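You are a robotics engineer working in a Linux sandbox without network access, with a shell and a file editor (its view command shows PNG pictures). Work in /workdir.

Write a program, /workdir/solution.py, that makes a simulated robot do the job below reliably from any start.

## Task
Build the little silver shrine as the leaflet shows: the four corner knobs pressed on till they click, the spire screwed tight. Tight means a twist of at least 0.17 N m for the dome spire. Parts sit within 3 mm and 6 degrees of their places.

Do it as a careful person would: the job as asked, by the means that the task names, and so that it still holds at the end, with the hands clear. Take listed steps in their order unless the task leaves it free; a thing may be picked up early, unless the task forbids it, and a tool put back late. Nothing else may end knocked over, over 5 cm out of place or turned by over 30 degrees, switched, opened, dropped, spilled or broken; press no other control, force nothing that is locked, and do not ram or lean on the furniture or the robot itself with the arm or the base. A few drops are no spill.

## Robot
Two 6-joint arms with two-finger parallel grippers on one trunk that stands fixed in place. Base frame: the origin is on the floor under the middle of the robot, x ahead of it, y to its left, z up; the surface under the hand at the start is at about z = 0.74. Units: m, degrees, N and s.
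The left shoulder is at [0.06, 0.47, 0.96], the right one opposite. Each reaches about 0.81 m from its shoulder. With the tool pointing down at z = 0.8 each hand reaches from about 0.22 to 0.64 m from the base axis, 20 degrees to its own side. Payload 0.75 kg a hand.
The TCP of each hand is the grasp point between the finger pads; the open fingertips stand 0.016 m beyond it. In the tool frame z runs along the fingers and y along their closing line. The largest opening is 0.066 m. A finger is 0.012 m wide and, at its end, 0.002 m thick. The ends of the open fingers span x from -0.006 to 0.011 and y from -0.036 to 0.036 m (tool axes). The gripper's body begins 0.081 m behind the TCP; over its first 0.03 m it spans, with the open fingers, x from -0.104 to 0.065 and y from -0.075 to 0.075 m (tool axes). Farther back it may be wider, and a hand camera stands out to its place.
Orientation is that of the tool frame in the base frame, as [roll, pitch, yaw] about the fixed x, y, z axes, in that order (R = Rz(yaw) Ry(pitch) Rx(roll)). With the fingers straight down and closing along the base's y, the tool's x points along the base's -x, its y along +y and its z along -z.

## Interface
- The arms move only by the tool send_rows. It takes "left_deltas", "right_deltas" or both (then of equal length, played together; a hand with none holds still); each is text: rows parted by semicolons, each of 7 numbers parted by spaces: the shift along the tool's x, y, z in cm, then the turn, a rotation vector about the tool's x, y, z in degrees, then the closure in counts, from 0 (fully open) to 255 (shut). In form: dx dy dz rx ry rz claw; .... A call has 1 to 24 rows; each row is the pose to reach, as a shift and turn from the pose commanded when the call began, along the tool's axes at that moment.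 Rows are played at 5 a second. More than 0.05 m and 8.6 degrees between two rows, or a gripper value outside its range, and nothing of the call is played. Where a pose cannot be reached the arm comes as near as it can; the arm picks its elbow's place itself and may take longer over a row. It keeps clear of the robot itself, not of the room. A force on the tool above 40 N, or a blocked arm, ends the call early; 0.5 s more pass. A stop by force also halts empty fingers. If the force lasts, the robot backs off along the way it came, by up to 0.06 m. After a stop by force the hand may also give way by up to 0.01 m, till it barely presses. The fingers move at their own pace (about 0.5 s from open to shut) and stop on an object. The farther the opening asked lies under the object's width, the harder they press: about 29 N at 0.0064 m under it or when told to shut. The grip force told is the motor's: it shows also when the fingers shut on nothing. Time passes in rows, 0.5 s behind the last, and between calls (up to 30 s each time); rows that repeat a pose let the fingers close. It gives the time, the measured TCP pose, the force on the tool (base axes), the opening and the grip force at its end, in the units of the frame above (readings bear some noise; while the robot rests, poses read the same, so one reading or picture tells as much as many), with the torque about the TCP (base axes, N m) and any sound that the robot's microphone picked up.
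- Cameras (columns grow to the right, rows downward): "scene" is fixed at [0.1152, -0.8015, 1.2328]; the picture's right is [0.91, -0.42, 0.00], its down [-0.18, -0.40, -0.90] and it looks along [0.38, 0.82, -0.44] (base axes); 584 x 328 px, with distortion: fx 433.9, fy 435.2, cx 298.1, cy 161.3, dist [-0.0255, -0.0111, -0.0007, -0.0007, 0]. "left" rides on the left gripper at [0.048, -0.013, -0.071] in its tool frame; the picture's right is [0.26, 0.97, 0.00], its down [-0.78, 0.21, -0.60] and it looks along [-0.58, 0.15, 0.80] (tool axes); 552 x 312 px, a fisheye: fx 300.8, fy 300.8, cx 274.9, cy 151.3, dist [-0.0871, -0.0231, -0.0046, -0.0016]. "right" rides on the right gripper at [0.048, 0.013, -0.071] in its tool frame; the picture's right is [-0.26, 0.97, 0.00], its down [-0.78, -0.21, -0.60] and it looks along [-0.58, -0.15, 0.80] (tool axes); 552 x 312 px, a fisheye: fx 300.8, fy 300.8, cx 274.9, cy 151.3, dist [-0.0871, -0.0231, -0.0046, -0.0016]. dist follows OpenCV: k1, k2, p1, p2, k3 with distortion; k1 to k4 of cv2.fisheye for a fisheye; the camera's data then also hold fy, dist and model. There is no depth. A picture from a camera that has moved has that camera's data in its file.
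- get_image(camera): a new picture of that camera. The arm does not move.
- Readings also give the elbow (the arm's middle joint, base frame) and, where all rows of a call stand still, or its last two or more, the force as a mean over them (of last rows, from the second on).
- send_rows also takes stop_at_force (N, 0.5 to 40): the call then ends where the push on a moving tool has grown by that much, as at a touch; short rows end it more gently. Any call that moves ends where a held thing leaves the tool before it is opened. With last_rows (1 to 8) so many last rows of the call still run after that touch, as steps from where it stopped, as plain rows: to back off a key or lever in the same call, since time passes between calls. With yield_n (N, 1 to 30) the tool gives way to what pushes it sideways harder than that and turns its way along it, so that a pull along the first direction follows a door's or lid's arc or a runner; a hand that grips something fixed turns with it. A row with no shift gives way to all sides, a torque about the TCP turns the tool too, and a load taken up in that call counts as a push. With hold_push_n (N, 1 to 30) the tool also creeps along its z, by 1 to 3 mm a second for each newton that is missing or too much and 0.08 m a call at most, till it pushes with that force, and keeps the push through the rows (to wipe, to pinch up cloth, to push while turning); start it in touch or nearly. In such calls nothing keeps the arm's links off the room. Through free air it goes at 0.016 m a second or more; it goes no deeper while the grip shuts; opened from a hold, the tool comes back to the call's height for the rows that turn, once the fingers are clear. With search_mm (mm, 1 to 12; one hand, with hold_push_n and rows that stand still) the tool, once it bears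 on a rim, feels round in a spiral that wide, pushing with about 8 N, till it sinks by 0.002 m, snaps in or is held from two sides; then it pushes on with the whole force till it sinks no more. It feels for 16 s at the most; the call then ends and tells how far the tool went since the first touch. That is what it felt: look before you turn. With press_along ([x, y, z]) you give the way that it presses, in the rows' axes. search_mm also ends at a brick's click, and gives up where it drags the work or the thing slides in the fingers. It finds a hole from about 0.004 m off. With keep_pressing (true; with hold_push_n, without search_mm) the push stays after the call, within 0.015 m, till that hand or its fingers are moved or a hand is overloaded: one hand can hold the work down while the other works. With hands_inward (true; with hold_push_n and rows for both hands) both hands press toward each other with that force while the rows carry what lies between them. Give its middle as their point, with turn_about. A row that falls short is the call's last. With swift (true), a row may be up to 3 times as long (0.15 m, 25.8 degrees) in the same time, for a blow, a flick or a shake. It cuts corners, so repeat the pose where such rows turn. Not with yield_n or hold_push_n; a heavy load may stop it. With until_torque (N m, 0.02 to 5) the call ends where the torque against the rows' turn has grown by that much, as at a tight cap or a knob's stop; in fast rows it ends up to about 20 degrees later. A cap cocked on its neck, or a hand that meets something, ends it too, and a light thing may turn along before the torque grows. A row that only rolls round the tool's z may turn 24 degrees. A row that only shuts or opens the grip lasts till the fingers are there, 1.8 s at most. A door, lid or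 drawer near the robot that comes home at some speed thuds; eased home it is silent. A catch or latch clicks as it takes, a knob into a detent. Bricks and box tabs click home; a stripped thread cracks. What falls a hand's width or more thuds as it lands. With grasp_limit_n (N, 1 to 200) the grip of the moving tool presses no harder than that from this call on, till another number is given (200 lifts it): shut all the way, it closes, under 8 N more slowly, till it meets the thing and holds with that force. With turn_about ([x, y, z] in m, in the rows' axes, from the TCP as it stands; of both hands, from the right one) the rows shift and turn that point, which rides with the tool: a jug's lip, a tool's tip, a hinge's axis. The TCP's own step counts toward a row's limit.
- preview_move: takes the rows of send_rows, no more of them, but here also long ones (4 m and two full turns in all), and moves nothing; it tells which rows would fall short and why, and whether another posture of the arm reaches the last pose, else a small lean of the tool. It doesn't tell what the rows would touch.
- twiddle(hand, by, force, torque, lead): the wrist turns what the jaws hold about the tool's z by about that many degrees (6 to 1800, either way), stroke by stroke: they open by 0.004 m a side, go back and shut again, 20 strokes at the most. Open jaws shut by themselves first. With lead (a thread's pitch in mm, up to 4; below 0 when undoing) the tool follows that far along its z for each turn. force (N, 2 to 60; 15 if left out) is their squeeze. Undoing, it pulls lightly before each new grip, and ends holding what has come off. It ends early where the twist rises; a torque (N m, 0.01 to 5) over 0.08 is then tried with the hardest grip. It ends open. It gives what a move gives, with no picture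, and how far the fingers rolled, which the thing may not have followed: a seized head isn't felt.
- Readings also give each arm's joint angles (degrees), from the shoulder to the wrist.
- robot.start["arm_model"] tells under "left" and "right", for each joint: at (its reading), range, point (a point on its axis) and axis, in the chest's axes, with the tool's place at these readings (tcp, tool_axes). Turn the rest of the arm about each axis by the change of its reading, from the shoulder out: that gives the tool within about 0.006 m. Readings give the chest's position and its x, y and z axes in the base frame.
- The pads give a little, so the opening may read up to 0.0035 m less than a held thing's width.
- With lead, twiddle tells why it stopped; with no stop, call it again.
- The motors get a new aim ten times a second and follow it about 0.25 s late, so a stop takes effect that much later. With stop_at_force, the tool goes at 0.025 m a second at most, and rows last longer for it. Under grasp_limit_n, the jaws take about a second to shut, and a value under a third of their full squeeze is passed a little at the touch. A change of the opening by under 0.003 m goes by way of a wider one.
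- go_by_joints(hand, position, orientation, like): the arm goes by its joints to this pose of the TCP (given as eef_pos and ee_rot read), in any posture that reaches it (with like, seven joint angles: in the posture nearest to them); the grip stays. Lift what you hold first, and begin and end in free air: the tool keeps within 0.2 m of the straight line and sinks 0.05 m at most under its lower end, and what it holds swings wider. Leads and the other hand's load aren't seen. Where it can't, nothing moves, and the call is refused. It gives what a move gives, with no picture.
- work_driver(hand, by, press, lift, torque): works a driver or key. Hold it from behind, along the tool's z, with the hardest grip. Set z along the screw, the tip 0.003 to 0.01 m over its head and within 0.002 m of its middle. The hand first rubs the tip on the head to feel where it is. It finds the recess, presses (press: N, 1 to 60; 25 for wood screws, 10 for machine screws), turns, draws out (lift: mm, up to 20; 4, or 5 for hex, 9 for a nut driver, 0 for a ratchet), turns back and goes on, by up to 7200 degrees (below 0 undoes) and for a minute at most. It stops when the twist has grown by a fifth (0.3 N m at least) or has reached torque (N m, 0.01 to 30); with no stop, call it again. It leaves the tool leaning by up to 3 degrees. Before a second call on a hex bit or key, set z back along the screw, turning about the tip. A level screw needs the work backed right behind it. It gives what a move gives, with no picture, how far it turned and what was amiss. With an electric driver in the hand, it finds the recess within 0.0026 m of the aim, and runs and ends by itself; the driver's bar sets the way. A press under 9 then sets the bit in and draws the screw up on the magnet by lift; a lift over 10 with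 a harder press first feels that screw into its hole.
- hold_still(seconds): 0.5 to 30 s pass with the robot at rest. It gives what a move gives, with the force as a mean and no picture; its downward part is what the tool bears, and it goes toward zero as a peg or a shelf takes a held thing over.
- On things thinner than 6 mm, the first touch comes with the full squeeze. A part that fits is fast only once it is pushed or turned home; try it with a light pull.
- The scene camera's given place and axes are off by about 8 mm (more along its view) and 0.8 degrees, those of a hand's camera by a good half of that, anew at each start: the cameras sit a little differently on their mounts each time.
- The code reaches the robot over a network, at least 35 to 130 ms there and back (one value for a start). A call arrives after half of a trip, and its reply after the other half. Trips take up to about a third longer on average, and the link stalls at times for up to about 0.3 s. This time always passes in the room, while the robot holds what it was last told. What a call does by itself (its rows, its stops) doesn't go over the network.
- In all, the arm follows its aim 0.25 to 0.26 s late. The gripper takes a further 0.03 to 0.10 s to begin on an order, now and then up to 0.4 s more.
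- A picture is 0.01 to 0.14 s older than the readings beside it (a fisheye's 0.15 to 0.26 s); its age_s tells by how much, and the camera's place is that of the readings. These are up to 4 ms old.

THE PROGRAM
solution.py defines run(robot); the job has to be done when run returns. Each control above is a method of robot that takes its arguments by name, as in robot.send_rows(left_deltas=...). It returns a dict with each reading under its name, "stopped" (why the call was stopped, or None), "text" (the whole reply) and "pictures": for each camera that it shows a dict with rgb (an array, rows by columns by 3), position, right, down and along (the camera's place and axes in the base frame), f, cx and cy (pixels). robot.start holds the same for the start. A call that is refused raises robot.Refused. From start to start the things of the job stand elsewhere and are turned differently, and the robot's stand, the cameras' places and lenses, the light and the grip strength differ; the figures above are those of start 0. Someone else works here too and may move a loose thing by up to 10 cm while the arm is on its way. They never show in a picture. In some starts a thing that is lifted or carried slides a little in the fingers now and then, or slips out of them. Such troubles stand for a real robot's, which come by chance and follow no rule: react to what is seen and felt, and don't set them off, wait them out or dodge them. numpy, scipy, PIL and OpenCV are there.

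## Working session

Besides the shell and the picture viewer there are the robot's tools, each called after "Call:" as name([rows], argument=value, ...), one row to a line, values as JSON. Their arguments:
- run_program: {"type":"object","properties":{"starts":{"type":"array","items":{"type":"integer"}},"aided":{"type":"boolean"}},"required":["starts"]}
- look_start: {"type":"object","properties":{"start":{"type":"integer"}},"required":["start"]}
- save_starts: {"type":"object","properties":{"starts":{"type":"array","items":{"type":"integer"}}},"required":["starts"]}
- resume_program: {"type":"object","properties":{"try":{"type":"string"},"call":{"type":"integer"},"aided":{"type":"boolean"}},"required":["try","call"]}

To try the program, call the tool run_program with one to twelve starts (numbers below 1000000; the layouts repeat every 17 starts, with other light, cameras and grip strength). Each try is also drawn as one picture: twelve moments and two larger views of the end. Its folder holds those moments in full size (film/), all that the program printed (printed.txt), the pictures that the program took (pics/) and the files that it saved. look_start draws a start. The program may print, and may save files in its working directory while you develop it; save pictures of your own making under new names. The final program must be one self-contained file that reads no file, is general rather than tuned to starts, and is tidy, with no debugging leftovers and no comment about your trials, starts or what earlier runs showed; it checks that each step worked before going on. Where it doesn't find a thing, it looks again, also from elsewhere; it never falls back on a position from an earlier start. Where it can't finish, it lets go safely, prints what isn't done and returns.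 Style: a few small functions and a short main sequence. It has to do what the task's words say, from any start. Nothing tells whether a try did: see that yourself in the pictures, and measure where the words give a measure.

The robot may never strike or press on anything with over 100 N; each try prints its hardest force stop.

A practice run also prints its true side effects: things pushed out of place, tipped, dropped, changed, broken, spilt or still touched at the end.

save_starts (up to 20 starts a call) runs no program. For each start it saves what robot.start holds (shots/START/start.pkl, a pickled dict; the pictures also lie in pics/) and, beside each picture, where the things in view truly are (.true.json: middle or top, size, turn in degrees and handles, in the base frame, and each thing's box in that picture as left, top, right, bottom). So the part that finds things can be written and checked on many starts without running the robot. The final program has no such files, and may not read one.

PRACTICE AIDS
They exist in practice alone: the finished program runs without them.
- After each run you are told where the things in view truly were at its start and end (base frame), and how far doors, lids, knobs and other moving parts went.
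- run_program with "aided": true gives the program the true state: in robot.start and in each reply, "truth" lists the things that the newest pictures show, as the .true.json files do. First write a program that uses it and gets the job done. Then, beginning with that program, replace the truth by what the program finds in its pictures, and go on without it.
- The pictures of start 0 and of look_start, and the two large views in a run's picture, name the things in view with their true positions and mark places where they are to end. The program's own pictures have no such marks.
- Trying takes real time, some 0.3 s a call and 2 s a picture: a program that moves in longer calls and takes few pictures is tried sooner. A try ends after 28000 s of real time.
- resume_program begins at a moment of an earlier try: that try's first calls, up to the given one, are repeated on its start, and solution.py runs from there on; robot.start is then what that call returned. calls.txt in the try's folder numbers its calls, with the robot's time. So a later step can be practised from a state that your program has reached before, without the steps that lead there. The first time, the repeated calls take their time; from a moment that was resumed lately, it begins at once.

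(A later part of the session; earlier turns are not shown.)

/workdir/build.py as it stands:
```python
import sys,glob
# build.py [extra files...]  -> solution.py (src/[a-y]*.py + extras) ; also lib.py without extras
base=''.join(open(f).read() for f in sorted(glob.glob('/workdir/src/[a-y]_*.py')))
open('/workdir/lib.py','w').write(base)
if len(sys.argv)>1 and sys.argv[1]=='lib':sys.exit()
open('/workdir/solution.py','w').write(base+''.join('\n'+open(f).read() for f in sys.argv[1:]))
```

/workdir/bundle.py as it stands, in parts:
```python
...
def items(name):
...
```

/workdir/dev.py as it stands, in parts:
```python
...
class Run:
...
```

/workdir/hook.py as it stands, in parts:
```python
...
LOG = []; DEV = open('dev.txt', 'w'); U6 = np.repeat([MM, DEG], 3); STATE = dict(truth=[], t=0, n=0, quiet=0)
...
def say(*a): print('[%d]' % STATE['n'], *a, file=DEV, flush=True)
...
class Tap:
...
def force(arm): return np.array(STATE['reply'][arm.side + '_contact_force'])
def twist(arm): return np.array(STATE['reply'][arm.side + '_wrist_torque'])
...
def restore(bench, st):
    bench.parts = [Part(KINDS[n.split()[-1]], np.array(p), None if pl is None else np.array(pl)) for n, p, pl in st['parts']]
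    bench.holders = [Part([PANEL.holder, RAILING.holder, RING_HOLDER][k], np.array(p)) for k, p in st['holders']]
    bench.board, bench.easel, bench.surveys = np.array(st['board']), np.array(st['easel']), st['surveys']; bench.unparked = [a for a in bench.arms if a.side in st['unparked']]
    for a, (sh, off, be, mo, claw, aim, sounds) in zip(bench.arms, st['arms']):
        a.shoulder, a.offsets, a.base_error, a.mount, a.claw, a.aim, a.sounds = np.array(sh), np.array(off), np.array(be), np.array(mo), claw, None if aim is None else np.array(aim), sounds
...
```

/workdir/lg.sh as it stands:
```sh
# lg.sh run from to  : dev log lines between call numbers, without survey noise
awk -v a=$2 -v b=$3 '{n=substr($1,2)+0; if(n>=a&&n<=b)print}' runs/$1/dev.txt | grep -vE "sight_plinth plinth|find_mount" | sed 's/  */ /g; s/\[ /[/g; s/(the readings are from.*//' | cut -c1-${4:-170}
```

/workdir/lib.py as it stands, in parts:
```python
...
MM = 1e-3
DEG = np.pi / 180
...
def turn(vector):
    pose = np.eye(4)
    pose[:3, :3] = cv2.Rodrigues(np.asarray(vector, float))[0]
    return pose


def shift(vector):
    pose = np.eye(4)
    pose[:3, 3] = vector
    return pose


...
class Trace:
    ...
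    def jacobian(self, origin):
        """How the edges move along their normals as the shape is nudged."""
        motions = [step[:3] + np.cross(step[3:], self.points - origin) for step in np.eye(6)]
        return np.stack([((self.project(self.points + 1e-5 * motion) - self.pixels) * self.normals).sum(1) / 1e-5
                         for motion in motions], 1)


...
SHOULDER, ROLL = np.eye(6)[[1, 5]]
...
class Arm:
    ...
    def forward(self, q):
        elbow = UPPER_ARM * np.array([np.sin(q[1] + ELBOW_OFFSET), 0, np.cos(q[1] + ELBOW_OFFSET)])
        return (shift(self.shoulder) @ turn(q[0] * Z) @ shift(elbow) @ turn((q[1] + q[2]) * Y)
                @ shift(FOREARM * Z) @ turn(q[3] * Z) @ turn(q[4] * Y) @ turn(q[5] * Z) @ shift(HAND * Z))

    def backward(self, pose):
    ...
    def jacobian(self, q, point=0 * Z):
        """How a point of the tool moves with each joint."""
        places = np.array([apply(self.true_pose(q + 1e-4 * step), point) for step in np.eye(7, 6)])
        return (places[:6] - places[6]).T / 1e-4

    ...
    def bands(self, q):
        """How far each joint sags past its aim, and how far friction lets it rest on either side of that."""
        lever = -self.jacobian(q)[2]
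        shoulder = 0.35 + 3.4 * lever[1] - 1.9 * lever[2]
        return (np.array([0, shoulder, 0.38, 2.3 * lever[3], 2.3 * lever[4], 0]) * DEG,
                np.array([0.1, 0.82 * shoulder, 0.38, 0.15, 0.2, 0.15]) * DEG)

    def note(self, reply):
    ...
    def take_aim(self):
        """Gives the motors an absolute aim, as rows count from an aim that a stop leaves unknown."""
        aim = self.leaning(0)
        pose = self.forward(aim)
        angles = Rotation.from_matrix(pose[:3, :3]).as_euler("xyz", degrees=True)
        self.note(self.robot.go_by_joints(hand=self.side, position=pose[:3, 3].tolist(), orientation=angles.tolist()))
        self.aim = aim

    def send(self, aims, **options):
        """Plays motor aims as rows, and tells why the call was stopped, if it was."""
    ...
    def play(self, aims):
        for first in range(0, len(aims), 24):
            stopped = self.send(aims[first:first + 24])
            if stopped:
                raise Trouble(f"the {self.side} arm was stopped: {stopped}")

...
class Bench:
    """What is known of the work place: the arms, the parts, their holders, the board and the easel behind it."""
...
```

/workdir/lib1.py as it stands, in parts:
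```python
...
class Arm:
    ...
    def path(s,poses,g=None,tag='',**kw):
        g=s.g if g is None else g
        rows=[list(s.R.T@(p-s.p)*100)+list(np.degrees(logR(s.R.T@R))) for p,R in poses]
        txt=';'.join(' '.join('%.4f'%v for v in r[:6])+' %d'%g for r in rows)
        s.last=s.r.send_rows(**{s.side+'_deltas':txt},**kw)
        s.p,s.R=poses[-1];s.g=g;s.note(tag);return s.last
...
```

```bash
cd /workdir; export OMP_NUM_THREADS=1; cat > q3.py <<'E'
from dev import *
import sys
def rd(a,r):
    p=shift(r[a.side+'_eef_pos']);p[:3,:3]=Rotation.from_euler('xyz',r[a.side+'_ee_rot'],degrees=True).as_matrix();return a.backward(p)
R=Run(sys.argv[1]);a=R.arms['right'];aim=None;n0,n1=int(sys.argv[2]),int(sys.argv[3]);full=len(sys.argv)>4;t=0
np.set_printoptions(precision=1)
for l in R.L:
    if l['call']=='go_by_joints' and l['args']['hand']=='right':
        aim=shift(l['args']['position']);aim[:3,:3]=Rotation.from_euler('xyz',l['args']['orientation'],degrees=True).as_matrix();Q=[a.backward(aim)]
    elif l['call']=='send_rows' and 'right_deltas' in l['args']:
        rows=np.array([[float(x) for x in t.split()] for t in l['args']['right_deltas'].split(';')])
        A=[aim@shift(r[:3]/100)@turn(r[3:6]*DEG) for r in rows];Q=[a.backward(x) for x in A];aim=A[-1]
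    else:continue
    r=l['reply']
    if n0<=l['n']<=n1:
        if full:
            for q in Q[:9]:print('        aim',q/DEG)
        print(l['n'],l['call'][:4],len(Q),'dt %.1f'%(r['time_s']-t),'aim',Q[-1]/DEG,'q',rd(a,r)/DEG,a.forward(rd(a,r))[:3,3]/MM,r['right_contact_force'],'w%.1f'%(r['right_gripper_width']*1000),str(r['stopped'] or '')[:17])
    t=r['time_s']
E
python3 q3.py 011_start8 280 288 1; python3 q3.py 011_start0 256 261 1
```

```text
        aim [53.4 60.9 46.2  1.4 46.8 -2.4]
        aim [53.4 60.9 46.2  1.4 46.8 -2.4]
        aim [53.4 60.9 46.2  1.4 46.8 -2.4]
280 send 3 dt 1.4 aim [53.4 60.9 46.2  1.4 46.8 -2.4] q [53.3 61.3 46.6  1.3 46.6 -2.1] [453.8  63.7 779. ] [-4.0, -5.8, 5.1] w51.3 
        aim [53.4 57.2 46.2  1.4 47.4 -2.4]
        aim [53.4 56.7 46.2  1.4 48.  -2.4]
        aim [53.4 56.1 45.8  1.3 48.4 -2.4]
        aim [53.4 55.6 45.7  1.3 49.1 -2.4]
        aim [53.4 55.6 45.7  1.3 49.1 -2.4]
        aim [53.4 55.6 45.7  1.3 49.1 -2.4]
        aim [53.4 57.1 46.1  1.3 49.1 -2.4]
281 send 7 dt 1.9 aim [53.4 57.1 46.1  1.3 49.1 -2.4] q [53.3 59.1 46.3  1.5 49.2 -2.6] [453.4  63.6 802.6] [0.7, 1.0, -2.1] w51.3 
        aim [53.4 54.9 45.   1.3 51.4 -2.3]
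        aim [53.4 52.7 44.   1.3 53.8 -2.3]
        aim [53.4 50.7 40.6  1.2 59.2 -2.1]
        aim [53.4 50.1 34.7  1.1 65.8 -2. ]
        aim [53.3 46.3 34.7  1.1 69.5 -1.9]
        aim [53.4 44.1 39.4 -0.9 69.7  5.3]
        aim [53.5 41.8 43.4 -3.  69.8 12.5]
        aim [53.5 39.6 47.4 -5.  69.9 19.8]
        aim [53.6 37.4 51.4 -7.1 70.  27.1]
283 send 22 dt 2.4 aim [ 54.1  19.2  88.3 -26.   69.1  93.2] q [53.3 58.2 38.9  1.3 63.4 -2.2] [446.   53.9 842.1] [3.3, 4.3, -1.6] w51.3 stopped in row 6 
        aim [53.3 56.3 38.6  1.3 63.3 -2.2]
284 go_b 1 dt 0.8 aim [53.3 56.3 38.6  1.3 63.3 -2.2] q [53.3 58.3 38.7  1.3 63.8 -2.2] [445.8  53.6 842. ] [-5.4, -6.9, -3.6] w51.3 
        aim [53.3 54.4 37.6  1.3 64.4 -2.2]
        aim [53.3 54.2 36.9  1.3 65.3 -2.2]
        aim [53.3 53.9 36.2  1.3 66.3 -2.2]
        aim [53.3 53.7 35.4  1.3 67.3 -2.2]
        aim [53.3 53.7 35.4  1.3 67.3 -2.2]
        aim [53.3 53.7 35.4  1.3 67.3 -2.2]
        aim [53.3 55.3 35.8  1.3 67.3 -2.2]
285 send 7 dt 2.0 aim [53.3 55.3 35.8  1.3 67.3 -2.2] q [53.3 57.6 35.9  1.3 67.7 -2.2] [445.   52.7 862.4] [-0.8, -1.4, -3.1] w51.3 
        aim [53.3 51.4 34.7  1.3 71.  -2. ]
        aim [54.2 47.2 43.6  4.2 66.4 -8.8]
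        aim [ 55.   43.1  51.7   7.   62.1 -15.3]
        aim [ 55.9  38.9  59.9   9.7  57.9 -21.8]
        aim [ 56.7  34.7  68.   12.5  53.7 -28.2]
        aim [ 57.6  30.5  76.1  15.3  49.4 -34.7]
        aim [ 58.4  26.4  84.3  18.   45.2 -41.2]
        aim [ 58.4  28.9  85.1  18.7  43.2 -42.1]
        aim [ 58.4  31.3  86.   19.4  41.3 -43. ]
286 send 14 dt 4.9 aim [ 58.4  35.7  87.6  22.7  34.1 -47.3] q [53.7 56.6 41.8  3.2 67.6 -6.9] [423.4  42.7 837.9] [-5.7, -9.9, -3.0] w51.3 stopped in row 4 
        aim [53.7 54.7 41.5  3.2 67.5 -6.9]
287 go_b 1 dt 1.3 aim [53.7 54.7 41.5  3.2 67.5 -6.9] q [53.7 56.5 41.6  3.  67.8 -6.8] [424.2  42.7 840. ] [0.8, 1.6, -1.9] w51.3 
        aim [53.8 53.2 39.1  3.2 70.6 -6.7]
        aim [53.8 51.7 36.7  3.2 73.7 -6.4]
        aim [53.8 49.4 33.8  2.9 78.8 -6.2]
        aim [53.7 46.7 36.3  2.9 80.  -6.1]
        aim [53.7 43.9 37.9  2.9 81.1 -6.1]
        aim [52.  42.2 40.8  1.7 80.5 -0.5]
        aim [50.5 40.6 43.8  0.5 80.3  5.1]
        aim [48.9 39.  46.7 -0.7 80.1 10.7]
        aim [47.4 37.3 49.6 -2.  79.9 16.3]
288 send 24 dt 5.4 aim [ 23.9  12.9  93.3 -20.   76.9 100.4] q [ 24.1  15.5  93.3 -19.7  76.9 100.3] [ 457.1 -363.8  948.5] [9.2, 4.1, -2.8] w51.3 
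        aim [ 30.3  65.4  39.2  35.7  52.1 107.2]
        aim [ 30.3  65.7  39.2  35.7  52.1 107.2]
        aim [ 30.3  65.7  39.2  35.7  52.1 107.2]
256 send 3 dt 1.2 aim [ 30.3  65.7  39.2  35.7  52.1 107.2] q [ 30.4  65.9  40.2  35.8  51.9 106.9] [591.2 -52.1 788.1] [-7.9, -3.7, 2.8] w18.9 
        aim [ 30.3  65.7  39.2  35.7  52.1 107.2]
        aim [ 30.3  65.7  39.2  35.7  52.1 107.2]
        aim [ 30.3  65.7  39.2  35.7  52.1 107.2]
257 send 3 dt 1.3 aim [ 30.3  65.7  39.2  35.7  52.1 107.2] q [ 30.5  65.9  40.3  35.8  52.1 106.6] [589.1 -51.2 787.7] [4.2, 2.1, 4.8] w2.6 
        aim [ 30.3  61.7  40.4  35.5  52.6 107.6]
        aim [ 30.3  61.1  40.5  35.3  53.1 108. ]
        aim [ 30.3  60.5  40.6  35.   53.5 108.3]
        aim [ 30.3  59.9  40.6  34.8  54.  108.4]
        aim [ 30.3  59.9  40.6  34.8  54.  108.4]
        aim [ 30.3  59.9  40.6  34.8  54.  108.4]
        aim [ 30.3  61.5  40.2  34.8  54.  108.4]
258 send 7 dt 1.6 aim [ 30.3  61.5  40.2  34.8  54.  108.4] q [ 30.5  65.3  40.8  35.1  52.4 106.7] [588.1 -53.2 789.6] [2.8, 2.7, -3.4] w2.6 stopped in row 5 
        aim [ 30.5  63.3  40.5  35.3  52.3 106.7]
259 go_b 1 dt 0.8 aim [ 30.5  63.3  40.5  35.3  52.3 106.7] q [ 30.5  65.3  40.6  34.9  52.6 106.4] [588.3 -53.1 789.9] [-11.0, -6.1, -4.1] w2.7 
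        aim [ 30.5  61.1  41.   34.9  53.  107.3]
        aim [ 30.5  60.5  41.   34.6  53.5 107.7]
        aim [ 30.5  59.9  41.   34.4  54.  108.1]
        aim [ 30.5  59.3  40.2  34.1  54.5 108.5]
        aim [ 30.5  59.3  40.2  34.1  54.5 108.5]
        aim [ 30.5  59.3  40.2  34.1  54.5 108.5]
        aim [ 30.5  60.8  40.6  34.1  54.5 108.5]
260 send 7 dt 1.3 aim [ 30.5  60.8  40.6  34.1  54.5 108.5] q [ 30.6  64.9  41.2  34.6  52.3 106.2] [587.8 -53.3 790.7] [1.7, 1.6, -2.0] w2.7 stopped in row 4 
        aim [ 30.6  63.   40.8  34.8  52.1 106.2]
261 go_b 1 dt 0.9 aim [ 30.6  63.   40.8  34.8  52.1 106.2] q [ 30.6  65.   41.   34.5  52.4 106. ] [587.9 -53.2 791.1] [-11.3, -6.3, -3.1] w2.7 
```

```bash
cd /workdir; export OMP_NUM_THREADS=1; cat > q4.py <<'E'
from dev import *
def rd(a,r):
    p=shift(r[a.side+'_eef_pos']);p[:3,:3]=Rotation.from_euler('xyz',r[a.side+'_ee_rot'],degrees=True).as_matrix();return a.backward(p)
out=[]
import glob,os
for d in sorted(glob.glob('runs/011_*')):
  R=Run(os.path.basename(d))
  for side in('right','left'):
    a=R.arms[side];aim=None;q=None
    for l in R.L:
        if l['call']=='go_by_joints' and l['args']['hand']==side:
            aim=shift(l['args']['position']);aim[:3,:3]=Rotation.from_euler('xyz',l['args']['orientation'],degrees=True).as_matrix();q=rd(a,l['reply'])
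        if l['call']=='send_rows' and side+'_deltas' in l['args']:
            rows=np.array([[float(x) for x in t.split()] for t in l['args'][side+'_deltas'].split(';')])
            A=[aim@shift(r[:3]/100)@turn(r[3:6]*DEG) for r in rows];Q=np.array([a.backward(x) for x in A]);r=l['reply'];q1=rd(a,r)
            sag,fr=a.bands(q);top=Q[:,1].min()+sag[1]+fr[1]
            if top<q[1]-0.7*DEG and Q[min(3,len(Q)-1),1]<q[1]-sag[1]-fr[1]:
                s1,f1=a.bands(q1);exp=Q[:,1].min()+s1[1]+f1[1]
                out.append((d[14:],side[0],l['n'],sag[1]/DEG,-a.jacobian(q)[2,1],q[1]/DEG,q[2]/DEG,(q[1]-top)/DEG,(q1[1]-exp)/DEG if Q[:,1].argmin()>len(Q)-5 else np.nan,r[side+'_gripper_width']*1000*(r[side+'_grasp_force']>5),str(r['stopped'] or '')[:17]))
            aim=A[-1];q=q1
out.sort(key=lambda r:-r[3])
print('start n sag lever j1 j2 asked short w')
for r in out[:90]:print(*('%.2f'%x if isinstance(x,float) else x for x in r))
print([(r[0],r[2],round(r[3],2),round(r[8],1),r[-1]) for r in out[90:] if r[9]>45][:20])
E
python3 q4.py
```

```text
start n sag lever j1 j2 asked short w
6 r 276 1.98 0.71 65.90 44.38 2.79 1.93 6.20 
6 r 334 1.98 0.71 65.84 41.96 2.63 2.07 5.60 stopped in row 6 
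6 r 336 1.97 0.70 65.19 42.68 2.62 2.05 5.00 stopped in row 6 
6 r 278 1.97 0.70 65.03 45.13 15.64 14.84 5.60 stopped in row 3 
6 r 435 1.97 0.70 65.54 42.68 2.64 2.09 5.60 stopped in row 5 
6 r 546 1.97 0.70 67.41 40.90 2.79 2.37 4.50 stopped in row 5 
6 r 338 1.97 0.70 64.62 43.11 83.22 0.28 0.00 
6 r 437 1.97 0.70 65.01 43.19 2.72 2.09 4.80 stopped in row 5 
13 r 321 1.97 0.69 69.14 33.51 2.48 -0.13 51.20 
6 r 280 1.97 0.70 64.17 45.92 2.71 1.96 5.00 
6 r 548 1.96 0.70 66.88 41.46 2.76 2.25 4.20 stopped in row 4 
6 r 489 1.96 0.70 66.35 45.23 2.90 2.26 5.10 stopped in row 5 
6 r 439 1.96 0.70 64.38 44.00 93.67 0.17 0.00 
6 r 550 1.96 0.70 66.39 41.96 84.99 0.53 0.00 
6 r 491 1.96 0.69 65.70 45.95 2.96 2.19 4.60 stopped in row 5 
13 r 323 1.96 0.69 66.51 34.77 56.67 55.70 51.20 stopped in row 4 
6 r 493 1.96 0.69 64.92 46.73 82.42 0.51 0.00 
6 r 282 1.96 0.70 62.58 46.37 10.11 -0.40 0.00 
9 r 304 1.96 0.69 66.59 38.14 2.41 0.37 51.00 
1 r 372 1.95 0.69 65.89 40.03 2.45 0.07 50.00 
9 r 306 1.95 0.69 64.53 39.08 34.06 nan 51.10 stopped in row 5 
1 r 374 1.94 0.69 63.48 40.97 63.48 63.00 50.00 stopped in row 6 
13 r 325 1.93 0.68 65.53 37.64 2.31 0.21 51.20 
13 r 326 1.92 0.67 63.41 38.12 29.69 nan 51.20 
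0 r 258 1.92 0.67 65.85 40.30 2.47 1.88 2.60 stopped in row 5 
0 r 313 1.92 0.67 66.23 39.95 2.50 1.99 2.80 stopped in row 6 
2 r 117 1.92 0.66 66.46 38.72 2.41 1.99 2.50 
0 r 315 1.92 0.67 65.69 40.04 2.51 1.87 2.80 stopped in row 4 
0 r 260 1.92 0.67 65.33 40.62 2.58 2.18 2.70 stopped in row 4 
0 r 262 1.91 0.67 64.99 40.96 82.34 0.42 0.00 
9 r 70 1.91 0.67 60.65 51.26 2.52 -0.11 39.80 
0 r 317 1.91 0.66 65.02 41.05 83.47 0.18 0.00 
2 r 119 1.91 0.66 66.03 38.58 28.91 -0.04 2.60 
9 r 308 1.91 0.66 64.22 39.33 2.13 0.33 51.00 
0 r 456 1.91 0.67 61.22 48.13 2.39 1.61 2.90 
1 r 376 1.91 0.66 62.93 39.81 2.01 0.12 50.00 
9 r 72 1.90 0.67 58.01 51.53 20.58 nan 39.80 
9 r 309 1.90 0.66 62.41 38.58 38.49 38.30 51.00 stopped in row 5 
0 r 458 1.90 0.67 60.42 48.26 16.40 15.53 2.60 stopped in row 4 
0 r 111 1.90 0.66 62.89 44.67 2.36 -0.36 40.10 
1 r 377 1.90 0.66 61.02 39.08 30.99 nan 50.00 
8 r 281 1.90 0.66 61.29 46.64 2.28 0.08 51.30 
0 r 460 1.90 0.66 59.60 47.44 2.25 -0.01 2.60 
0 r 113 1.89 0.66 60.15 45.07 28.98 nan 40.20 
8 r 283 1.89 0.66 59.08 46.34 38.25 nan 51.30 stopped in row 6 
0 r 462 1.89 0.66 57.39 46.41 8.24 -0.25 0.00 
9 r 311 1.88 0.65 62.14 36.14 14.45 nan 51.00 stopped in row 5 
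6 r 283 1.87 0.67 51.92 61.02 69.57 0.30 0.00 
8 l 573 1.87 0.65 59.08 52.03 2.36 -0.03 23.50 
9 r 130 1.87 0.64 65.06 36.29 1.96 -0.42 2.40 
2 r 322 1.87 0.65 58.73 52.03 2.32 0.52 51.30 
13 r 739 1.87 0.65 58.66 52.68 2.39 -0.09 24.30 
9 r 132 1.87 0.64 62.67 35.75 15.86 0.25 2.40 
8 r 285 1.87 0.65 58.27 38.69 1.13 0.51 51.30 
8 l 575 1.87 0.65 56.68 51.69 25.11 nan 23.50 
1 l 55 1.87 0.68 47.28 47.92 8.52 -0.24 0.00 
2 r 324 1.87 0.65 56.91 51.36 36.32 0.38 51.30 
13 r 155 1.86 0.64 62.27 44.92 2.31 -0.40 2.20 
8 r 286 1.86 0.65 57.64 35.90 27.85 nan 51.30 stopped in row 4 
8 r 112 1.86 0.63 62.97 40.50 2.01 -0.02 2.60 
13 r 741 1.86 0.65 56.17 52.73 47.15 0.22 24.30 
10 r 116 1.86 0.63 62.21 42.13 2.03 0.11 2.50 
10 r 278 1.86 0.64 60.98 45.69 2.15 0.64 50.00 
13 r 157 1.86 0.64 59.55 44.68 16.52 nan 2.20 
8 r 114 1.86 0.63 60.94 39.92 31.48 0.05 2.60 
10 r 118 1.85 0.63 60.28 41.14 31.81 nan 2.50 
8 r 480 1.85 0.63 59.77 50.81 2.38 -0.06 54.50 
10 r 280 1.85 0.63 59.45 45.03 52.26 0.57 50.00 
13 l 55 1.85 0.65 51.80 42.38 65.75 0.13 0.00 
8 r 482 1.84 0.63 57.32 51.01 50.44 -0.11 54.50 
9 r 313 1.84 0.62 61.61 36.34 9.09 nan 51.00 stopped in row 4 
8 r 288 1.83 0.63 56.49 41.60 40.28 0.37 51.30 
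9 r 376 1.83 0.61 62.61 41.13 2.03 0.46 51.40 
1 r 555 1.83 0.62 60.08 50.42 2.40 -0.18 14.40 
1 r 203 1.82 0.61 60.63 43.31 1.93 -0.51 2.50 
1 r 557 1.82 0.62 57.48 50.11 63.34 nan 14.40 
0 r 463 1.82 0.64 48.78 55.46 66.30 0.24 0.00 
8 r 379 1.82 0.61 61.71 43.68 2.10 -0.03 14.40 
9 r 378 1.82 0.61 61.03 40.37 28.23 0.44 51.40 
1 r 205 1.81 0.61 58.17 43.24 31.97 0.10 2.50 
8 r 381 1.81 0.61 59.57 43.35 16.23 0.15 14.40 
9 r 322 1.81 0.60 58.99 51.34 5.81 0.29 0.00 
9 r 315 1.80 0.60 58.75 38.12 11.19 nan 51.00 
2 r 517 1.80 0.60 59.98 49.37 2.30 -0.69 14.70 
1 r 108 1.80 0.60 59.32 49.18 2.23 0.36 40.60 
1 r 110 1.80 0.60 57.44 48.06 37.69 nan 40.60 
2 r 519 1.79 0.60 56.98 49.58 26.15 -0.32 14.70 
1 l 659 1.78 0.60 55.67 68.93 6.24 0.36 0.00 
13 r 109 1.78 0.59 56.55 54.55 2.28 0.17 40.20 
6 r 157 1.77 0.59 54.56 53.02 16.82 -0.04 7.60 
[('1', 619, np.float64(1.74), np.float64(0.2), ''), ('1', 621, np.float64(1.73), np.float64(-0.1), ''), ('13', 704, np.float64(1.73), np.float64(0.1), ''), ('13', 706, np.float64(1.72), np.float64(-0.0), ''), ('10', 416, np.float64(1.7), np.float64(0.1), ''), ('1', 439, np.float64(1.7), np.float64(0.4), ''), ('10', 418, np.float64(1.69), np.float64(0.3), ''), ('1', 441, np.float64(1.69), np.float64(0.4), ''), ('13', 389, np.float64(1.69), np.float64(0.2), ''), ('13', 391, np.float64(1.68), nan, ''), ('9', 586, np.float64(1.66), np.float64(0.1), ''), ('9', 588, np.float64(1.65), nan, ''), ('9', 590, np.float64(1.62), np.float64(0.4), ''), ('9', 395, np.float64(1.59), np.float64(0.4), ''), ('9', 397, np.float64(1.56), np.float64(0.4), ''), ('2', 335, np.float64(1.45), np.float64(0.4), ''), ('2', 346, np.float64(1.44), np.float64(0.2), ''), ('2', 362, np.float64(1.43), np.float64(-0.0), ''), ('13', 404, np.float64(1.42), np.float64(0.3),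 ''), ('2', 426, np.float64(1.42), np.float64(0.2), '')]
```

```bash
cd /workdir; ls runs/011_start8 | grep -v '^p0'; sed -n 278,290p runs/011_start8/calls.txt | cut -c1-200; head -30 x_exp1.py | cut -c1-200; python3 - <<'E'
import pickle
L=pickle.load(open('runs/011_start8/log.pkl','rb'))
print(L[0]['reply'].keys());print([l for l in L if l['call']=='get_image'][3]['reply'].keys());print(L[0]['reply']['arm_model']['right'])
E
```

```text
calls.txt
dev.txt
film
film.png
log.pkl
pics
printed.txt
solution.py
278 488.2 s send_rows
279 489.2 s send_rows
280 490.6 s send_rows
281 492.5 s send_rows
282 492.6 s get_image
283 494.9 s send_rows
284 495.7 s go_by_joints
285 497.7 s send_rows
286 502.6 s send_rows
287 503.9 s go_by_joints
288 509.3 s send_rows
289 512.1 s send_rows
290 512.2 s get_image
DEV = open('dev.txt', 'w')
def say(*a): print('[%s]' % LOG[-1].get('n', ''), *a, file=DEV, flush=True)
U6 = np.array([MM]*3 + [DEG]*3)
def slack_about(point, pose, sigmas):
    lever = np.eye(6); lever[:3, 3:] = np.cross(np.eye(3), pose[:3, 3] - point).T
    return lever @ np.diag((np.array(sigmas)*U6)**2) @ lever.T
def claw_for(w): return int(np.clip(round(255*(1 - w/FULL_OPENING)), 0, 255))
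def travel(b, a, goal, rest=2): return a.follow(plan_way(b, a, goal), rest=rest)
def screens(b, part): return [(o.kind.shape, o.pose) for o in b.parts if o is not part and length(o.pose[:2,3]-part.pose[:2,3]) < .13]
def true_of(pic_reply, kind, near):
    T = [t for t in pic_reply.get('truth', []) if KINDS.get(t['name'].split()[-1]) is kind]
    if T: t = min(T, key=lambda t: length(np.array(t['centre']) - near)); return t['centre'], t['yaw'], t['tilt'], t['foot_top_z']
def look(b, a):
    p = a.look()
    if a.load is not None: a.load.pose = a.tool @ a.hold
    return p
def see_held(a, p, sig):
    f = Fit(p, a.load.kind.shape, a.hold, slack_about(apply(a.hold, a.grasp.point), a.hold, sig), camera=a.mount)
    say('  held %.2f %.2f' % (f.score, f.seen), step_to(a.hold, f.pose)/U6, 'pt', apply(f.pose, a.grasp.point)/MM, 'open %.1f' % (a.opening/MM))
    tag('held', kind=a.load.kind.name, guess=a.hold, pose=f.pose, pic=p.n)
    if f.score > .3: a.hold = f.pose
    a.load.pose = a.tool @ a.hold
def ease(a, goal, point):
    a.slide(shift(.005*Z) @ goal, pace=.012, rest=1); e0 = apply(a.tool, point) - apply(goal, point); a.trim(shift(.005*Z) @ goal, point); e1 = apply(a.tool, point) - apply(goal, point)
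    a.slide(goal, pace=.003, rest=1); say('  ease', e0/MM, e1/MM, (apply(a.tool, point) - apply(goal, point))/MM)
def pick(b, a, part, g):
    a.claw = claw_for(g.wide); travel(b, a, shift(HOVER*Z) @ part.pose @ g.tool); p = look(b, a)
    f = Fit(p, part.kind.shape, part.pose, np.array([6, 6, 2, 1, 1, 2])*U6, reach=20, screens=screens(b, part))
    say('  seen %.2f %.2f' % (f.score, f.seen), step_to(part.pose, f.pose)/U6, true_of(LOG[-1]['reply'], part.kind, part.pose[:3,3]))
    tag('seen', kind=part.kind.name, guess=part.pose, pose=f.pose, pic=p.n)
dict_keys(['stopped', 'text', 'time_s', 'left_eef_pos', 'left_ee_rot', 'left_contact_force', 'left_wrist_torque', 'left_gripper_width', 'left_grasp_force', 'left_joint angles', 'left_elbow', 'right_eef_pos', 'right_ee_rot', 'right_contact_force', 'right_wrist_torque', 'right_gripper_width', 'right_grasp_force', 'right_joint angles', 'right_elbow', 'chest position', 'chest axes', 'truth', 'pictures', 'arm_model'])
dict_keys(['stopped', 'text', 'taken', 'truth', 'pictures'])
{'at': [29.43, -10.67, 0.0, 113.55, -0.01, 77.63, 29.27], 'range': [[-175.0, 175.0], [-104.0, 70.0], [0.0, 0.0], [2.0, 178.0], [-175.0, 175.0], [-105.0, 126.0], [-175.0, 175.0]], 'point': [[0.06, -0.47, -0.0481], [0.06, -0.47, 0.0], [0.06, -0.47, 0.0], [0.0626, -0.4685, 0.3058], [0.2324, -0.3728, 0.2613], [0.3173, -0.3249, 0.239], [0.3165, -0.3253, 0.1342]], 'axis': [[0.0, 0.0, 1.0], [-0.4913, 0.871, 0.0], [0.0, 0.0, 0.0], [-0.4913, 0.871, 0.0], [0.8491, 0.4789, -0.2229], [-0.4913, 0.871, -0.0002], [-0.0076, -0.0045, -1.0]], 'slides': [False, False, False, False, False, False, False], 'tcp': [0.3159, -0.3258, 0.0392], 'tool_axes': [[-1.0, -0.0019, 0.0068], [-0.0019, 1.0, -0.0045], [-0.0068, -0.0045, -1.0]]}
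```

```bash
cd /workdir; cat > mkres.py <<'E'
# mkres.py try call -> x_res.py: resumed(robot) gives a Bench in the state of the last checkpoint at or before that call
import sys,pickle,numpy as np
L=pickle.load(open(f'runs/{sys.argv[1]}/log.pkl','rb'));n=int(sys.argv[2])
def plain(x):
    if isinstance(x,dict):return {k:plain(v) for k,v in x.items()}
    if isinstance(x,(list,tuple)):return [plain(v) for v in x]
    if isinstance(x,(np.ndarray,np.generic)):return x.tolist()
    return x
c=[l for l in L if l['call']=='tag' and 'state' in l and l['n']<=n][-1]
start={k:v for k,v in L[0]['reply'].items() if k not in('pictures','truth','text')}
claw={'right':0,'left':0}
for l in L:
    if l['n']<=n and l['call']=='send_rows':
        for s in claw:
            if s+'_deltas' in l['args']:claw[s]=int(l['args'][s+'_deltas'].split()[-1])
print('checkpoint',c.get('label'),c['n'],claw)
open('x_res.py','w').write(f'''RES = {plain(dict(state=c['state'],start=start,claw=claw,n=n))!r}
def resumed(robot):
    tap = Tap(robot); tap.start = dict(RES['start'], pictures={{}}); LOG[0]['reply'] = tap.start; STATE['n'] = RES['n']
    bench = Bench(tap); restore(bench, RES['state']); reply = tap.hold_still(seconds=0.5)
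    for a in bench.arms:
        a.note(reply); a.claw = RES['claw'][a.side]
        if RES['state']['n'] != RES['n']: a.aim = None
    return bench
def run(robot):
    try: experiment(resumed(robot))
    except Exception: say(traceback.format_exc()); print(traceback.format_exc()[-300:])
    finally: say('END t=%.0f' % STATE['t']); pickle.dump(LOG, open('log.pkl', 'wb'))
''')
E
python3 mkres.py 011_start8 282
cat > x_e.py <<'E'
def experiment(b):
    a = b.arms[0]
    def go(label, aims, **k):
        t = STATE['t']; s = a.send([np.array(x, float) * DEG for x in aims], **k)
        say(label, 'dt %.1f' % (STATE['t'] - t), np.array(aims[-1]), '->', a.q / DEG, force(a), twist(a), s and s[:70])
    def home():
        a.take_aim(); a.play(list(np.linspace(a.aim, base * DEG + 2.5 * DEG * SHOULDER, 14)) + [base * DEG] * 2); say('home', a.q / DEG, force(a))
    a.take_aim(); base = a.aim / DEG; say('start', base, a.q / DEG, force(a))
    for k in (2, 4, 6, 8, 10): go('step', [base - k * SHOULDER])
    home()
    for pace in (1, 2, 3):
        go('pace %d' % pace, [base - (1.5 + pace * k) * SHOULDER for k in range(0, 12 // pace + 1)]); home()
    E = np.eye(6)[2]
    for pace in (1, 2):
        go('bend %d' % pace, [base - (1.5 + pace * k) * SHOULDER + 1.2 * pace * k * E for k in range(0, 12 // pace + 1)]); home()
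    rows = [[53.4,54.9,45.,1.3,51.4,-2.3],[53.4,52.7,44.,1.3,53.8,-2.3],[53.4,50.7,40.6,1.2,59.2,-2.1],[53.4,50.1,34.7,1.1,65.8,-2.],[53.3,46.3,34.7,1.1,69.5,-1.9],[53.4,44.1,39.4,-0.9,69.7,5.3],[53.5,41.8,43.4,-3.,69.8,12.5]]
    for n in (2, 3, 4, 5, 7): go('again %d' % n, rows[:n]); home()
E
python3 build.py hook.py x_res.py x_e.py
```

```text
checkpoint roof 269 {'right': 255, 'left': 0}
```

Call:
resume_program(try="011_start8", call=282, aided=true)

```text
start 8: the program ran to its end; ended at 568 s after 39 calls; force stops 2, the hardest at 40 N; side effects: shrine roof is still touched; picture: runs/012_start8/film.png
truly, at the start (base frame, m): shrine plinth middle [0.386, -0.15, 0.771], turned -90.0 degrees; lotus seat middle [0.5, -0.181, 0.762], turned -78.0 degrees; arched panel middle [0.515, -0.29, 0.796], turned -90.0 degrees; side railing middle [0.53, -0.385, 0.775], turned -90.0 degrees; side railing middle [0.54, -0.035, 0.775], turned -90.0 degrees; shrine pillar middle [0.325, -0.29, 0.81], turned -90.0 degrees; shrine pillar middle [0.325, -0.35, 0.81], turned -90.0 degrees; shrine pillar middle [0.395, -0.29, 0.81], turned -90.0 degrees; shrine pillar middle [0.395, -0.35, 0.81], turned -90.0 degrees; shrine roof middle [0.454, 0.062, 0.787], turned -4.0 degrees; fluted dome middle [0.265, 0.134, 0.771], turned -109.0 degrees; corner knob middle [0.486, -0.24, 0.765], turned -83.0 degrees; corner knob middle [0.57, -0.395, 0.765], turned 85.0 degrees; corner knob middle [0.573, -0.14, 0.765], turned 52.0 degrees; corner knob middle [0.266, -0.439, 0.765], turned -119.0 degrees; dome spire middle [0.572, 0.063, 0.777], turned 88.0 degrees
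truly, at the end (base frame, m): shrine plinth middle [0.386, -0.15, 0.771], turned -90.0 degrees; lotus seat middle [0.391, -0.15, 0.786], turned -108.0 degrees; arched panel middle [0.435, -0.15, 0.82], turned -90.0 degrees; side railing middle [0.395, -0.2, 0.799], turned 179.0 degrees; shrine pillar middle [0.432, -0.197, 0.834], turned 1.0 degrees; shrine pillar middle [0.358, -0.197, 0.834], turned -75.0 degrees; shrine pillar middle [0.358, -0.103, 0.834], turned -165.0 degrees; shrine pillar middle [0.432, -0.103, 0.834], turned 151.0 degrees; shrine roof middle [0.452, 0.06, 0.793], turned -4.0 degrees; fluted dome middle [0.265, 0.134, 0.771], turned -109.0 degrees; corner knob middle [0.486, -0.24, 0.765], turned -83.0 degrees; corner knob middle [0.57, -0.395, 0.765], turned 85.0 degrees; corner knob middle [0.573, -0.14, 0.765], turned 52.0 degrees; dome spire middle [0.572, 0.063, 0.777], turned 88.0 degrees; green work board middle [0.415, -0.15, 0.753], turned -90.0 degrees; blue work t-shirt middle [0.599, 0.29, 0.79]
```

```bash
cd /workdir; bash lg.sh 012_start8 0 9999 220
```

```text
[284] start [53.29 57.5 46.16 1.31 48.8 -2.32] [53.29 59.36 46.63 1.3 48.93 -2.32] [0.4 0.2 -1.9]
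[285] step dt 0.8 [53.29 55.5 46.16 1.31 48.8 -2.32] -> [53.27 59.11 46.81 1.46 48.71 -2.44] [11.3 16.3 -6.2] [-0.14 0.15 -0.02] None
[286] step dt 0.8 [53.29 53.5 46.16 1.31 48.8 -2.32] -> [53.29 57.28 46.7 1.09 48.93 -2.33] [4.6 6. -6.6] [0.01 0.04 0.02] None
[287] step dt 0.7 [53.29 51.5 46.16 1.31 48.8 -2.32] -> [53.29 55.11 47.09 1.25 48.63 -2.32] [5.6 7.3 -6.1] [0.11 -0.1 -0.04] None
[288] step dt 0.8 [53.29 49.5 46.16 1.31 48.8 -2.32] -> [53.3 53.32 46.91 1.29 48.89 -2.31] [5.9 9.4 -5.1] [-0.16 0.08 0. ] None
[289] step dt 0.9 [53.29 47.5 46.16 1.31 48.8 -2.32] -> [53.27 51.33 46.98 1.43 49.02 -2.32] [5.8 8.7 -5.8] [-0.07 0.06 0.01] None
[291] home [53.27 59.89 47.07 1.08 48.86 -2.29] [4.7 5.6 -4.2]
[292] pace 1 dt 3.2 [53.29 44. 46.16 1.31 48.8 -2.32] -> [53.33 47.98 46.59 1.22 49.34 -2.06] [4.8 6.3 -4.7] [-0.03 0.06 -0.01] None
[294] home [53.27 60.08 46.36 1.35 49.48 -2.27] [-5.2 -6.8 -4.3]
[295] pace 2 dt 2.0 [53.29 44. 46.16 1.31 48.8 -2.32] -> [53.28 47.94 46.47 1.15 49.51 -2.21] [-0.5 0.1 -7. ] [0.14 -0.04 0.02] None
[297] home [53.28 60.12 47. 1.21 49.1 -2.18] [-2.6 -2.6 -4.4]
[298] # send_rows stopped in row 5 (right hand): the force on the tool passed its limit at 40 N 
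[298] pace 3 dt 1.6 [53.29 44. 46.16 1.31 48.8 -2.32] -> [53.3 58.39 47.28 1.14 48.45 -2.11] [-1.2 -2.2 -2.5] [0. -0.03 0.01] stopped in row 5 (right hand): the force on the tool passed its limit 
[300] home [53.29 60.56 46.58 1.22 48.78 -2.18] [8.7 12.6 -5.7]
[301] bend 1 dt 3.2 [53.29 44. 60.56 1.31 48.8 -2.32] -> [53.3 47.49 60.95 0.99 48.68 -1.95] [9.9 13.6 -5.9] [-0.15 0.17 0.02] None
[303] home [53.28 59.9 47.33 1.11 48.78 -1.94] [-4. -5.5 -3.9]
[304] bend 2 dt 2.0 [53.29 44. 60.56 1.31 48.8 -2.32] -> [53.29 47.79 60.29 1.28 49.04 -2.41] [8.9 11.4 -5.6] [0.16 -0.09 -0.01] None
[306] home [53.29 59.92 47.33 1.4 48.77 -2.4 ] [2.4 2.6 -3.6]
[307] again 2 dt 0.9 [53.4 52.7 44. 1.3 53.8 -2.3] -> [53.31 59.07 45.79 1.31 53.37 -2.16] [10.2 13.7 -14.4] [0.11 -0.15 0.01] None
[309] home [53.31 60.76 46.41 1.31 49.35 -2.22] [-3.7 -4.5 -5.2]
[310] # send_rows stopped in row 3 (right hand): the arm was blocked; the commanded pose is now the measured one []
[310] again 3 dt 1.5 [53.4 50.7 40.6 1.2 59.2 -2.1] -> [53.37 60.11 41.92 1.15 58.49 -1.95] [5.3 6.4 -1.3] [-0.08 0.09 0. ] stopped in row 3 (right hand): the arm was blocked; the commanded pose
[312] home [53.32 60.79 46.55 1.36 48.68 -2.07] [9.7 13.6 -5.5]
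[313] # send_rows stopped in row 4 (right hand): the arm was blocked; the commanded pose is now the measured one []
[313] again 4 dt 1.4 [53.4 50.1 34.7 1.1 65.8 -2. ] -> [53.35 59.91 42.29 1.24 58.23 -1.92] [3.8 5.3 -1.3] [-0.14 0.06 0.03] stopped in row 4 (right hand): the arm was blocked; the commanded pose
[315] home [53.33 60.91 46.4 0.91 49.1 -1.94] [4.3 4. -6.3]
[316] # send_rows stopped in row 5 (right hand): the force on the tool passed its limit at 40 N 
[316] again 5 dt 1.7 [53.3 46.3 34.7 1.1 69.5 -1.9] -> [53.34 57.97 36.75 1.28 66.31 -2.18] [4.6 6.4 0.4] [-0.11 0.07 0.02] stopped in row 5 (right hand): the force on the tool passed its limit 
[318] home [53.32 60.63 45.96 1.37 49.44 -2.33] [9.7 12.8 -4.2]
[319] # send_rows stopped in row 5 (right hand): the arm was blocked; the commanded pose is now the measured one []
[319] again 7 dt 1.5 [53.5 41.8 43.4 -3. 69.8 12.5] -> [53.32 59.53 41.69 1.22 59.7 -1.91] [6. 8.9 -2. ] [-0.05 0.02 -0.02] stopped in row 5 (right hand): the arm was blocked; the commanded pose
[321] home [53.31 60.8 46.17 1.5 49.37 -2.43] [7.7 12.5 -4.3]
[321] END t=568
```

```bash
cd /workdir; f='^\[[0-9]*\] (plinth|roof|pillar|dome|arched|lotus|corner|spire|right|left) '; bash lg.sh 011_start0 135 262 200 | grep -vE "$f" | tail -32; echo; bash lg.sh 011_start2 100 135 | grep -vE "$f"; echo;  bash lg.sh 011_start6 215 283 | grep -vE "$f"; echo; bash lg.sh 011_start1 140 212 | grep -vE "$f"
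```

```text
[141] held at [2.96 -0.37 9.13] open 2.5
[143] see_held arched panel 0.29 0.45 [-0.42 -0.02 0.17 0.09 -0.31 -0.04]
[143] see_held arched panel 0.35 0.44 [-1.49 -0.28 0.64 0.29 -1.51 -0.11]
[143] held at [2.96 -0.37 9.13] open 2.5
[143] see_base plinth 0.78 0.44 [1.32 0.05 0.47 -0.28 -0.15 0.06]
[145] see_held arched panel 0.33 0.45 [-0.56 0.07 0.2 0.04 -0.52 0.02]
[145] see_held arched panel 0.31 0.44 [-1.5 -0.38 0.4 0.38 -1.41 -0.13]
[145] held at [2.87 -0.26 9.32] open 2.5
[145] see_base plinth 0.79 0.40 [-0.32 -0.33 0.22 -0.02 0.04 0.13]
[145] start [1.01 1.18 22.44] [0.65 0. -0.3 ] [-0.2 0.5 -2.3]
[146] line_up [2.78 2.53 22.34] [0.87 -0.45 -0.4 ] [2.2 2.1 -0.1]
[147] dip [-1.03 0.26 9.35] [-0.18 0.61 -0.18] [0.5 -0.4 2.5]
[148] slide [-1. 0.65 -0.47] [0.01 0.48 -0.16] [2.9 2.8 3.3]
[149] lean [-0.92 0.8 -1.27] [0.06 0.4 -0.15] [3.5 1.8 10.1]
[149] sink True
[153] see_base plinth 0.81 0.42 [0.33 -0.08 -0.4 -0.3 -0.25 0.03]
[153] check_seated arched panel 0.49 0.73 [-0.07 0.16 0.19 0.12 0.11 -0.66]
[153] seated [0.345, -0.198, 0.821] TRUE [0.344, -0.196, 0.82] y-64.0 t0 TRUE [0.388, -0.174, 0.771] y116.0 t0
[153] !! in next_move Trouble('no side railing was found within reach')
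[153] LET GO
[240] STOCK t=520 cpu 147 16 board [307. -469.5 622. 169.5] easel [0.18 722.42]
[240] side railing [0.583, -0.387, 0.775] tilt 0 yaw 90 
[240] side railing [0.59, -0.033, 0.775] tilt 0 yaw 90 
[240] == side railing right onto plinth from [590. -33. 752.] to [404. -224. 777.] cost 32.8 skew -6 lean 37/37 t=520 cpu 1
[244] fit_from side railing 0.60 0.87 [1.07 -4.89 -0.05 0.02 0.16 -1.22]
[244] loose [0.592, -0.038, 0.775] TRUE [0.59, -0.035, 0.775] y-90.0 t0
[257] shut 2.6 [-1.75 1.52 -1.94 -0.29 -0.87 0.8 ] [4.2 2.1 4.8]
[258] # send_rows stopped in row 5 (right hand): the force on the tool passed its limit at 40 N 
[258] !! in slide Trouble('the right arm was stopped: stopped in row 5 (right hand): the force on the tool passed its limit at 40 N 
[258] LET GO
[260] # send_rows stopped in row 4 (right hand): the force on the tool passed its limit at 40 N 
[260] !! in slide Trouble('the right arm was stopped: stopped in row 4 (right hand): the force on the tool passed its limit at 40 N 

[102] see_base plinth 0.70 0.35 [-0.11 -0.11 -0.61 -0.19 -0.29 -0.14]
[102] check_seated arched panel 0.58 0.64 [0.44 -1.02 -2.1 0.64 0.03 -1.47]
[102] seated [0.485, -0.152, 0.82] TRUE [0.485, -0.15, 0.82] y-90.0 t0 TRUE [0.436, -0.15, 0.771] y-90.0 t0
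[102] == side railing right onto plinth from [592. -34. 752.] to [445. -102. 776.] cost 32.7 skew -6 lean 37/37 t=224 cpu 1
[105] fit_from side railing 0.65 0.97 [-1.76 -3.44 -0.43 0.03 0.32 0.22]
[105] loose [0.59, -0.038, 0.774] TRUE [0.59, -0.035, 0.775] y-90.0 t0
[116] shut 2.5 [-1.2 -0.13 -2.07 -0.52 -0.02 0.47] [-0.3 -0.4 2.8]
[118] see_held side railing 0.34 0.58 [1.32 -0.31 -0.31 -0.28 0.82 -0.8 ]
[118] see_held side railing 0.56 0.55 [2.49 0.29 -0.67 -1.06 4.31 -1.01]
[118] held at [4.47 -0.36 10.83] open 2.5
[122] see_held side railing 0.40 0.55 [-0.06 0.28 0.35 0.2 -0.15 0.19]
[122] see_held side railing 0.40 0.55 [0.59 0.19 0.07 0.59 1.22 0.28]
[122] held at [4.48 0.04 11.2 ] open 2.6
[122] see_base plinth 0.73 0.44 [-1.27 1.61 0.62 0.21 -0.04 0.08]
[124] see_held side railing 0.43 0.55 [0.01 -0.04 -0.24 0.02 0.12 -0.02]
[124] see_held side railing 0.42 0.55 [-0.06 -0.1 -0.6 0.17 -0.16 0.03]
[124] held at [4.43 0. 10.94] open 2.6
[124] see_base plinth 0.62 0.40 [-0.13 -0.33 -0.07 0.03 0.01 -0.08]
[124] start [0.85 0.26 21.39] [0.04 -0.05 0.26] [-2.8 -4.7 -2.1]
[130] line_up [2.18 2.59 23.67] [0.8 -0.66 -0.15] [1.6 1.2 -2.6]
[131] dip [-1.83 -0.78 8.98] [-0.4 0.41 -0.21] [-0.3 0.9 2.9]
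[132] slide [-1.22 0.43 0.71] [-0.23 0.3 -0. ] [-2.9 -0.1 10.8]
[133] lean [-1.15 0.33 0.55] [-0.31 0.2 0.14] [-2.5 -3.4 11.8]
[133] sink True

[215] dip [-0.85 -0.37 9. ] [-0.4 1.04 -0.18] [-1.2 -0.7 2.2]
[216] slide [-0.13 0.35 1.6 ] [-0.24 0.95 -0.51] [-1.5 0.1 11.4]
[217] lean [-0.33 0.35 1.6 ] [-0.24 0.95 -0.51] [-4.6 -2.8 8. ]
[217] sink True
[221] see_base plinth 0.69 0.36 [0.01 0.53 -0.41 0.44 0.03 -0.04]
[221] check_seated arched panel 0.40 0.75 [0.62 0.36 0.56 -0. 0.34 0.33]
[221] seated [0.481, -0.223, 0.82] TRUE [0.476, -0.217, 0.82] y-173.0 t0 TRUE [0.469, -0.168, 0.771] y-172.0 t0
[221] !! in next_move Trouble('no side railing was found within reach')
[221] LET GO
[264] STOCK t=576 cpu 53 16 board [361. -474. 677.5 166.5] easel [0.05 726.06]
[264] side railing [0.636, -0.393, 0.775] tilt 0 yaw 90 
[264] side railing [0.648, -0.04, 0.775] tilt 0 yaw 90 
[264] == side railing right onto plinth from [648. -40. 752.] to [427. -188. 777.] cost 69.5 skew -22 lean 43/43 t=576 cpu 1
[268] fit_from side railing 0.86 0.65 [-0.1 -4.92 -0.09 0.14 0.67 -1.08]
[268] loose [0.648, -0.045, 0.775] TRUE [0.64, -0.035, 0.775] y-90.0 t0
[275] shut 6.9 [-0.9 1.58 0.5 0.09 -0.47 0.36] [-15. -8.9 7.2]
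[277] see_held side railing 0.10 0.60 [0.69 -0.57 -0.14 -0. 0.29 -0.34]
[277] see_held side railing 0.14 0.61 [2.13 -0.61 -0.91 0.16 -0.35 -0.7 ]
[277] held at [1.66 -0. 13.44] open 6.2
[278] # send_rows stopped in row 3 (right hand): the force on the tool passed its limit at 40 N 
[278] !! in set_in Trouble('the right arm was stopped: stopped in row 3 (right hand): the force on the tool passed its limit at 40 N 
[278] LET GO

[143] line_up [3.25 2.26 22.65] [0.38 -0.93 0.08] [2.6 0.6 -1.3]
[144] dip [-0.3 -0.18 10.46] [-0.73 0.38 0.11] [-1.7 -0.4 1.4]
[145] slide [0.33 0.53 3.17] [-0.56 0.31 0.39] [-0.2 2.5 14.7]
[146] lean [0.23 0.53 2.97] [-0.56 0.31 0.39] [0.3 0.4 12.8]
[146] sink True
[150] see_base plinth 0.69 0.37 [-0.08 0.65 -0.35 0.1 -0.08 -0.12]
[150] check_seated arched panel 0.51 0.58 [-0.4 0.52 -1.51 0.21 -0.45 -0.74]
[150] seated [0.391, -0.272, 0.82] TRUE [0.386, -0.274, 0.82] y166.0 t0 TRUE [0.398, -0.227, 0.771] y165.0 t0
[150] !! in next_move Trouble('no side railing was found within reach')
[150] LET GO
[193] STOCK t=409 cpu 53 16 board [262. -516. 578.5 123. ] easel [0.02 661.06]
[193] side railing [0.538, -0.434, 0.775] tilt 0 yaw 90 
[193] side railing [0.546, -0.083, 0.775] tilt 0 yaw 90 
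[193] == side railing right onto plinth from [546. -83. 752.] to [353. -220. 776.] cost 8.0 skew 0 lean 16/16 t=409 cpu 1
[197] fit_from side railing 0.85 0.61 [-0.98 -0.23 -1.06 0.02 -0.01 0.19]
[197] loose [0.545, -0.083, 0.774] TRUE [0.54, -0.085, 0.775] y-90.0 t0
[202] shut 2.4 [-0.47 0.33 -0.74 -0.27 0.09 -0.23] [-10.2 -7.2 2.3]
[204] see_held side railing 0.57 0.44 [-0.39 0.14 0.06 0.01 0.59 -0.84]
[204] see_held side railing 0.79 0.45 [-0.78 1.31 0.18 -1.68 0.08 -1.54]
[204] held at [1.33 0.41 12.8 ] open 2.5
[207] see_held side railing 0.40 0.48 [0.28 0.38 0.36 0.07 -0.44 0.57]
[207] see_held side railing 0.48 0.48 [-1.67 -0.35 3.52 0.39 -2.4 0.51]
[207] held at [1.83 0.86 13.19] open 2.5
[207] see_base plinth 0.72 0.45 [0.36 -0.3 0.03 -0.09 -0.26 -0.21]
[209] see_held side railing 0.39 0.48 [0.05 0.08 0.07 0.04 0.06 -0.03]
[209] see_held side railing 0.43 0.47 [-1.46 -0.1 -0.14 0.29 -2.44 -0.24]
[209] held at [1.84 0.96 13.25] open 2.5
[209] see_base plinth 0.67 0.43 [-0.22 -0.14 -0.22 0.01 -0.13 0.13]
[209] start [0.79 0.72 21.21] [-0.02 -0.3 -0.21] [0.2 -0.4 -1.4]
[211] line_up [2.07 2.36 20.99] [0.34 -0.5 0.02] [-1.7 -2.3 -1.5]
[212] dip [1.01 0.8 16.61] [-0.4 -0.19 0.2 ] [-2.6 -2.5 13.3]
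```

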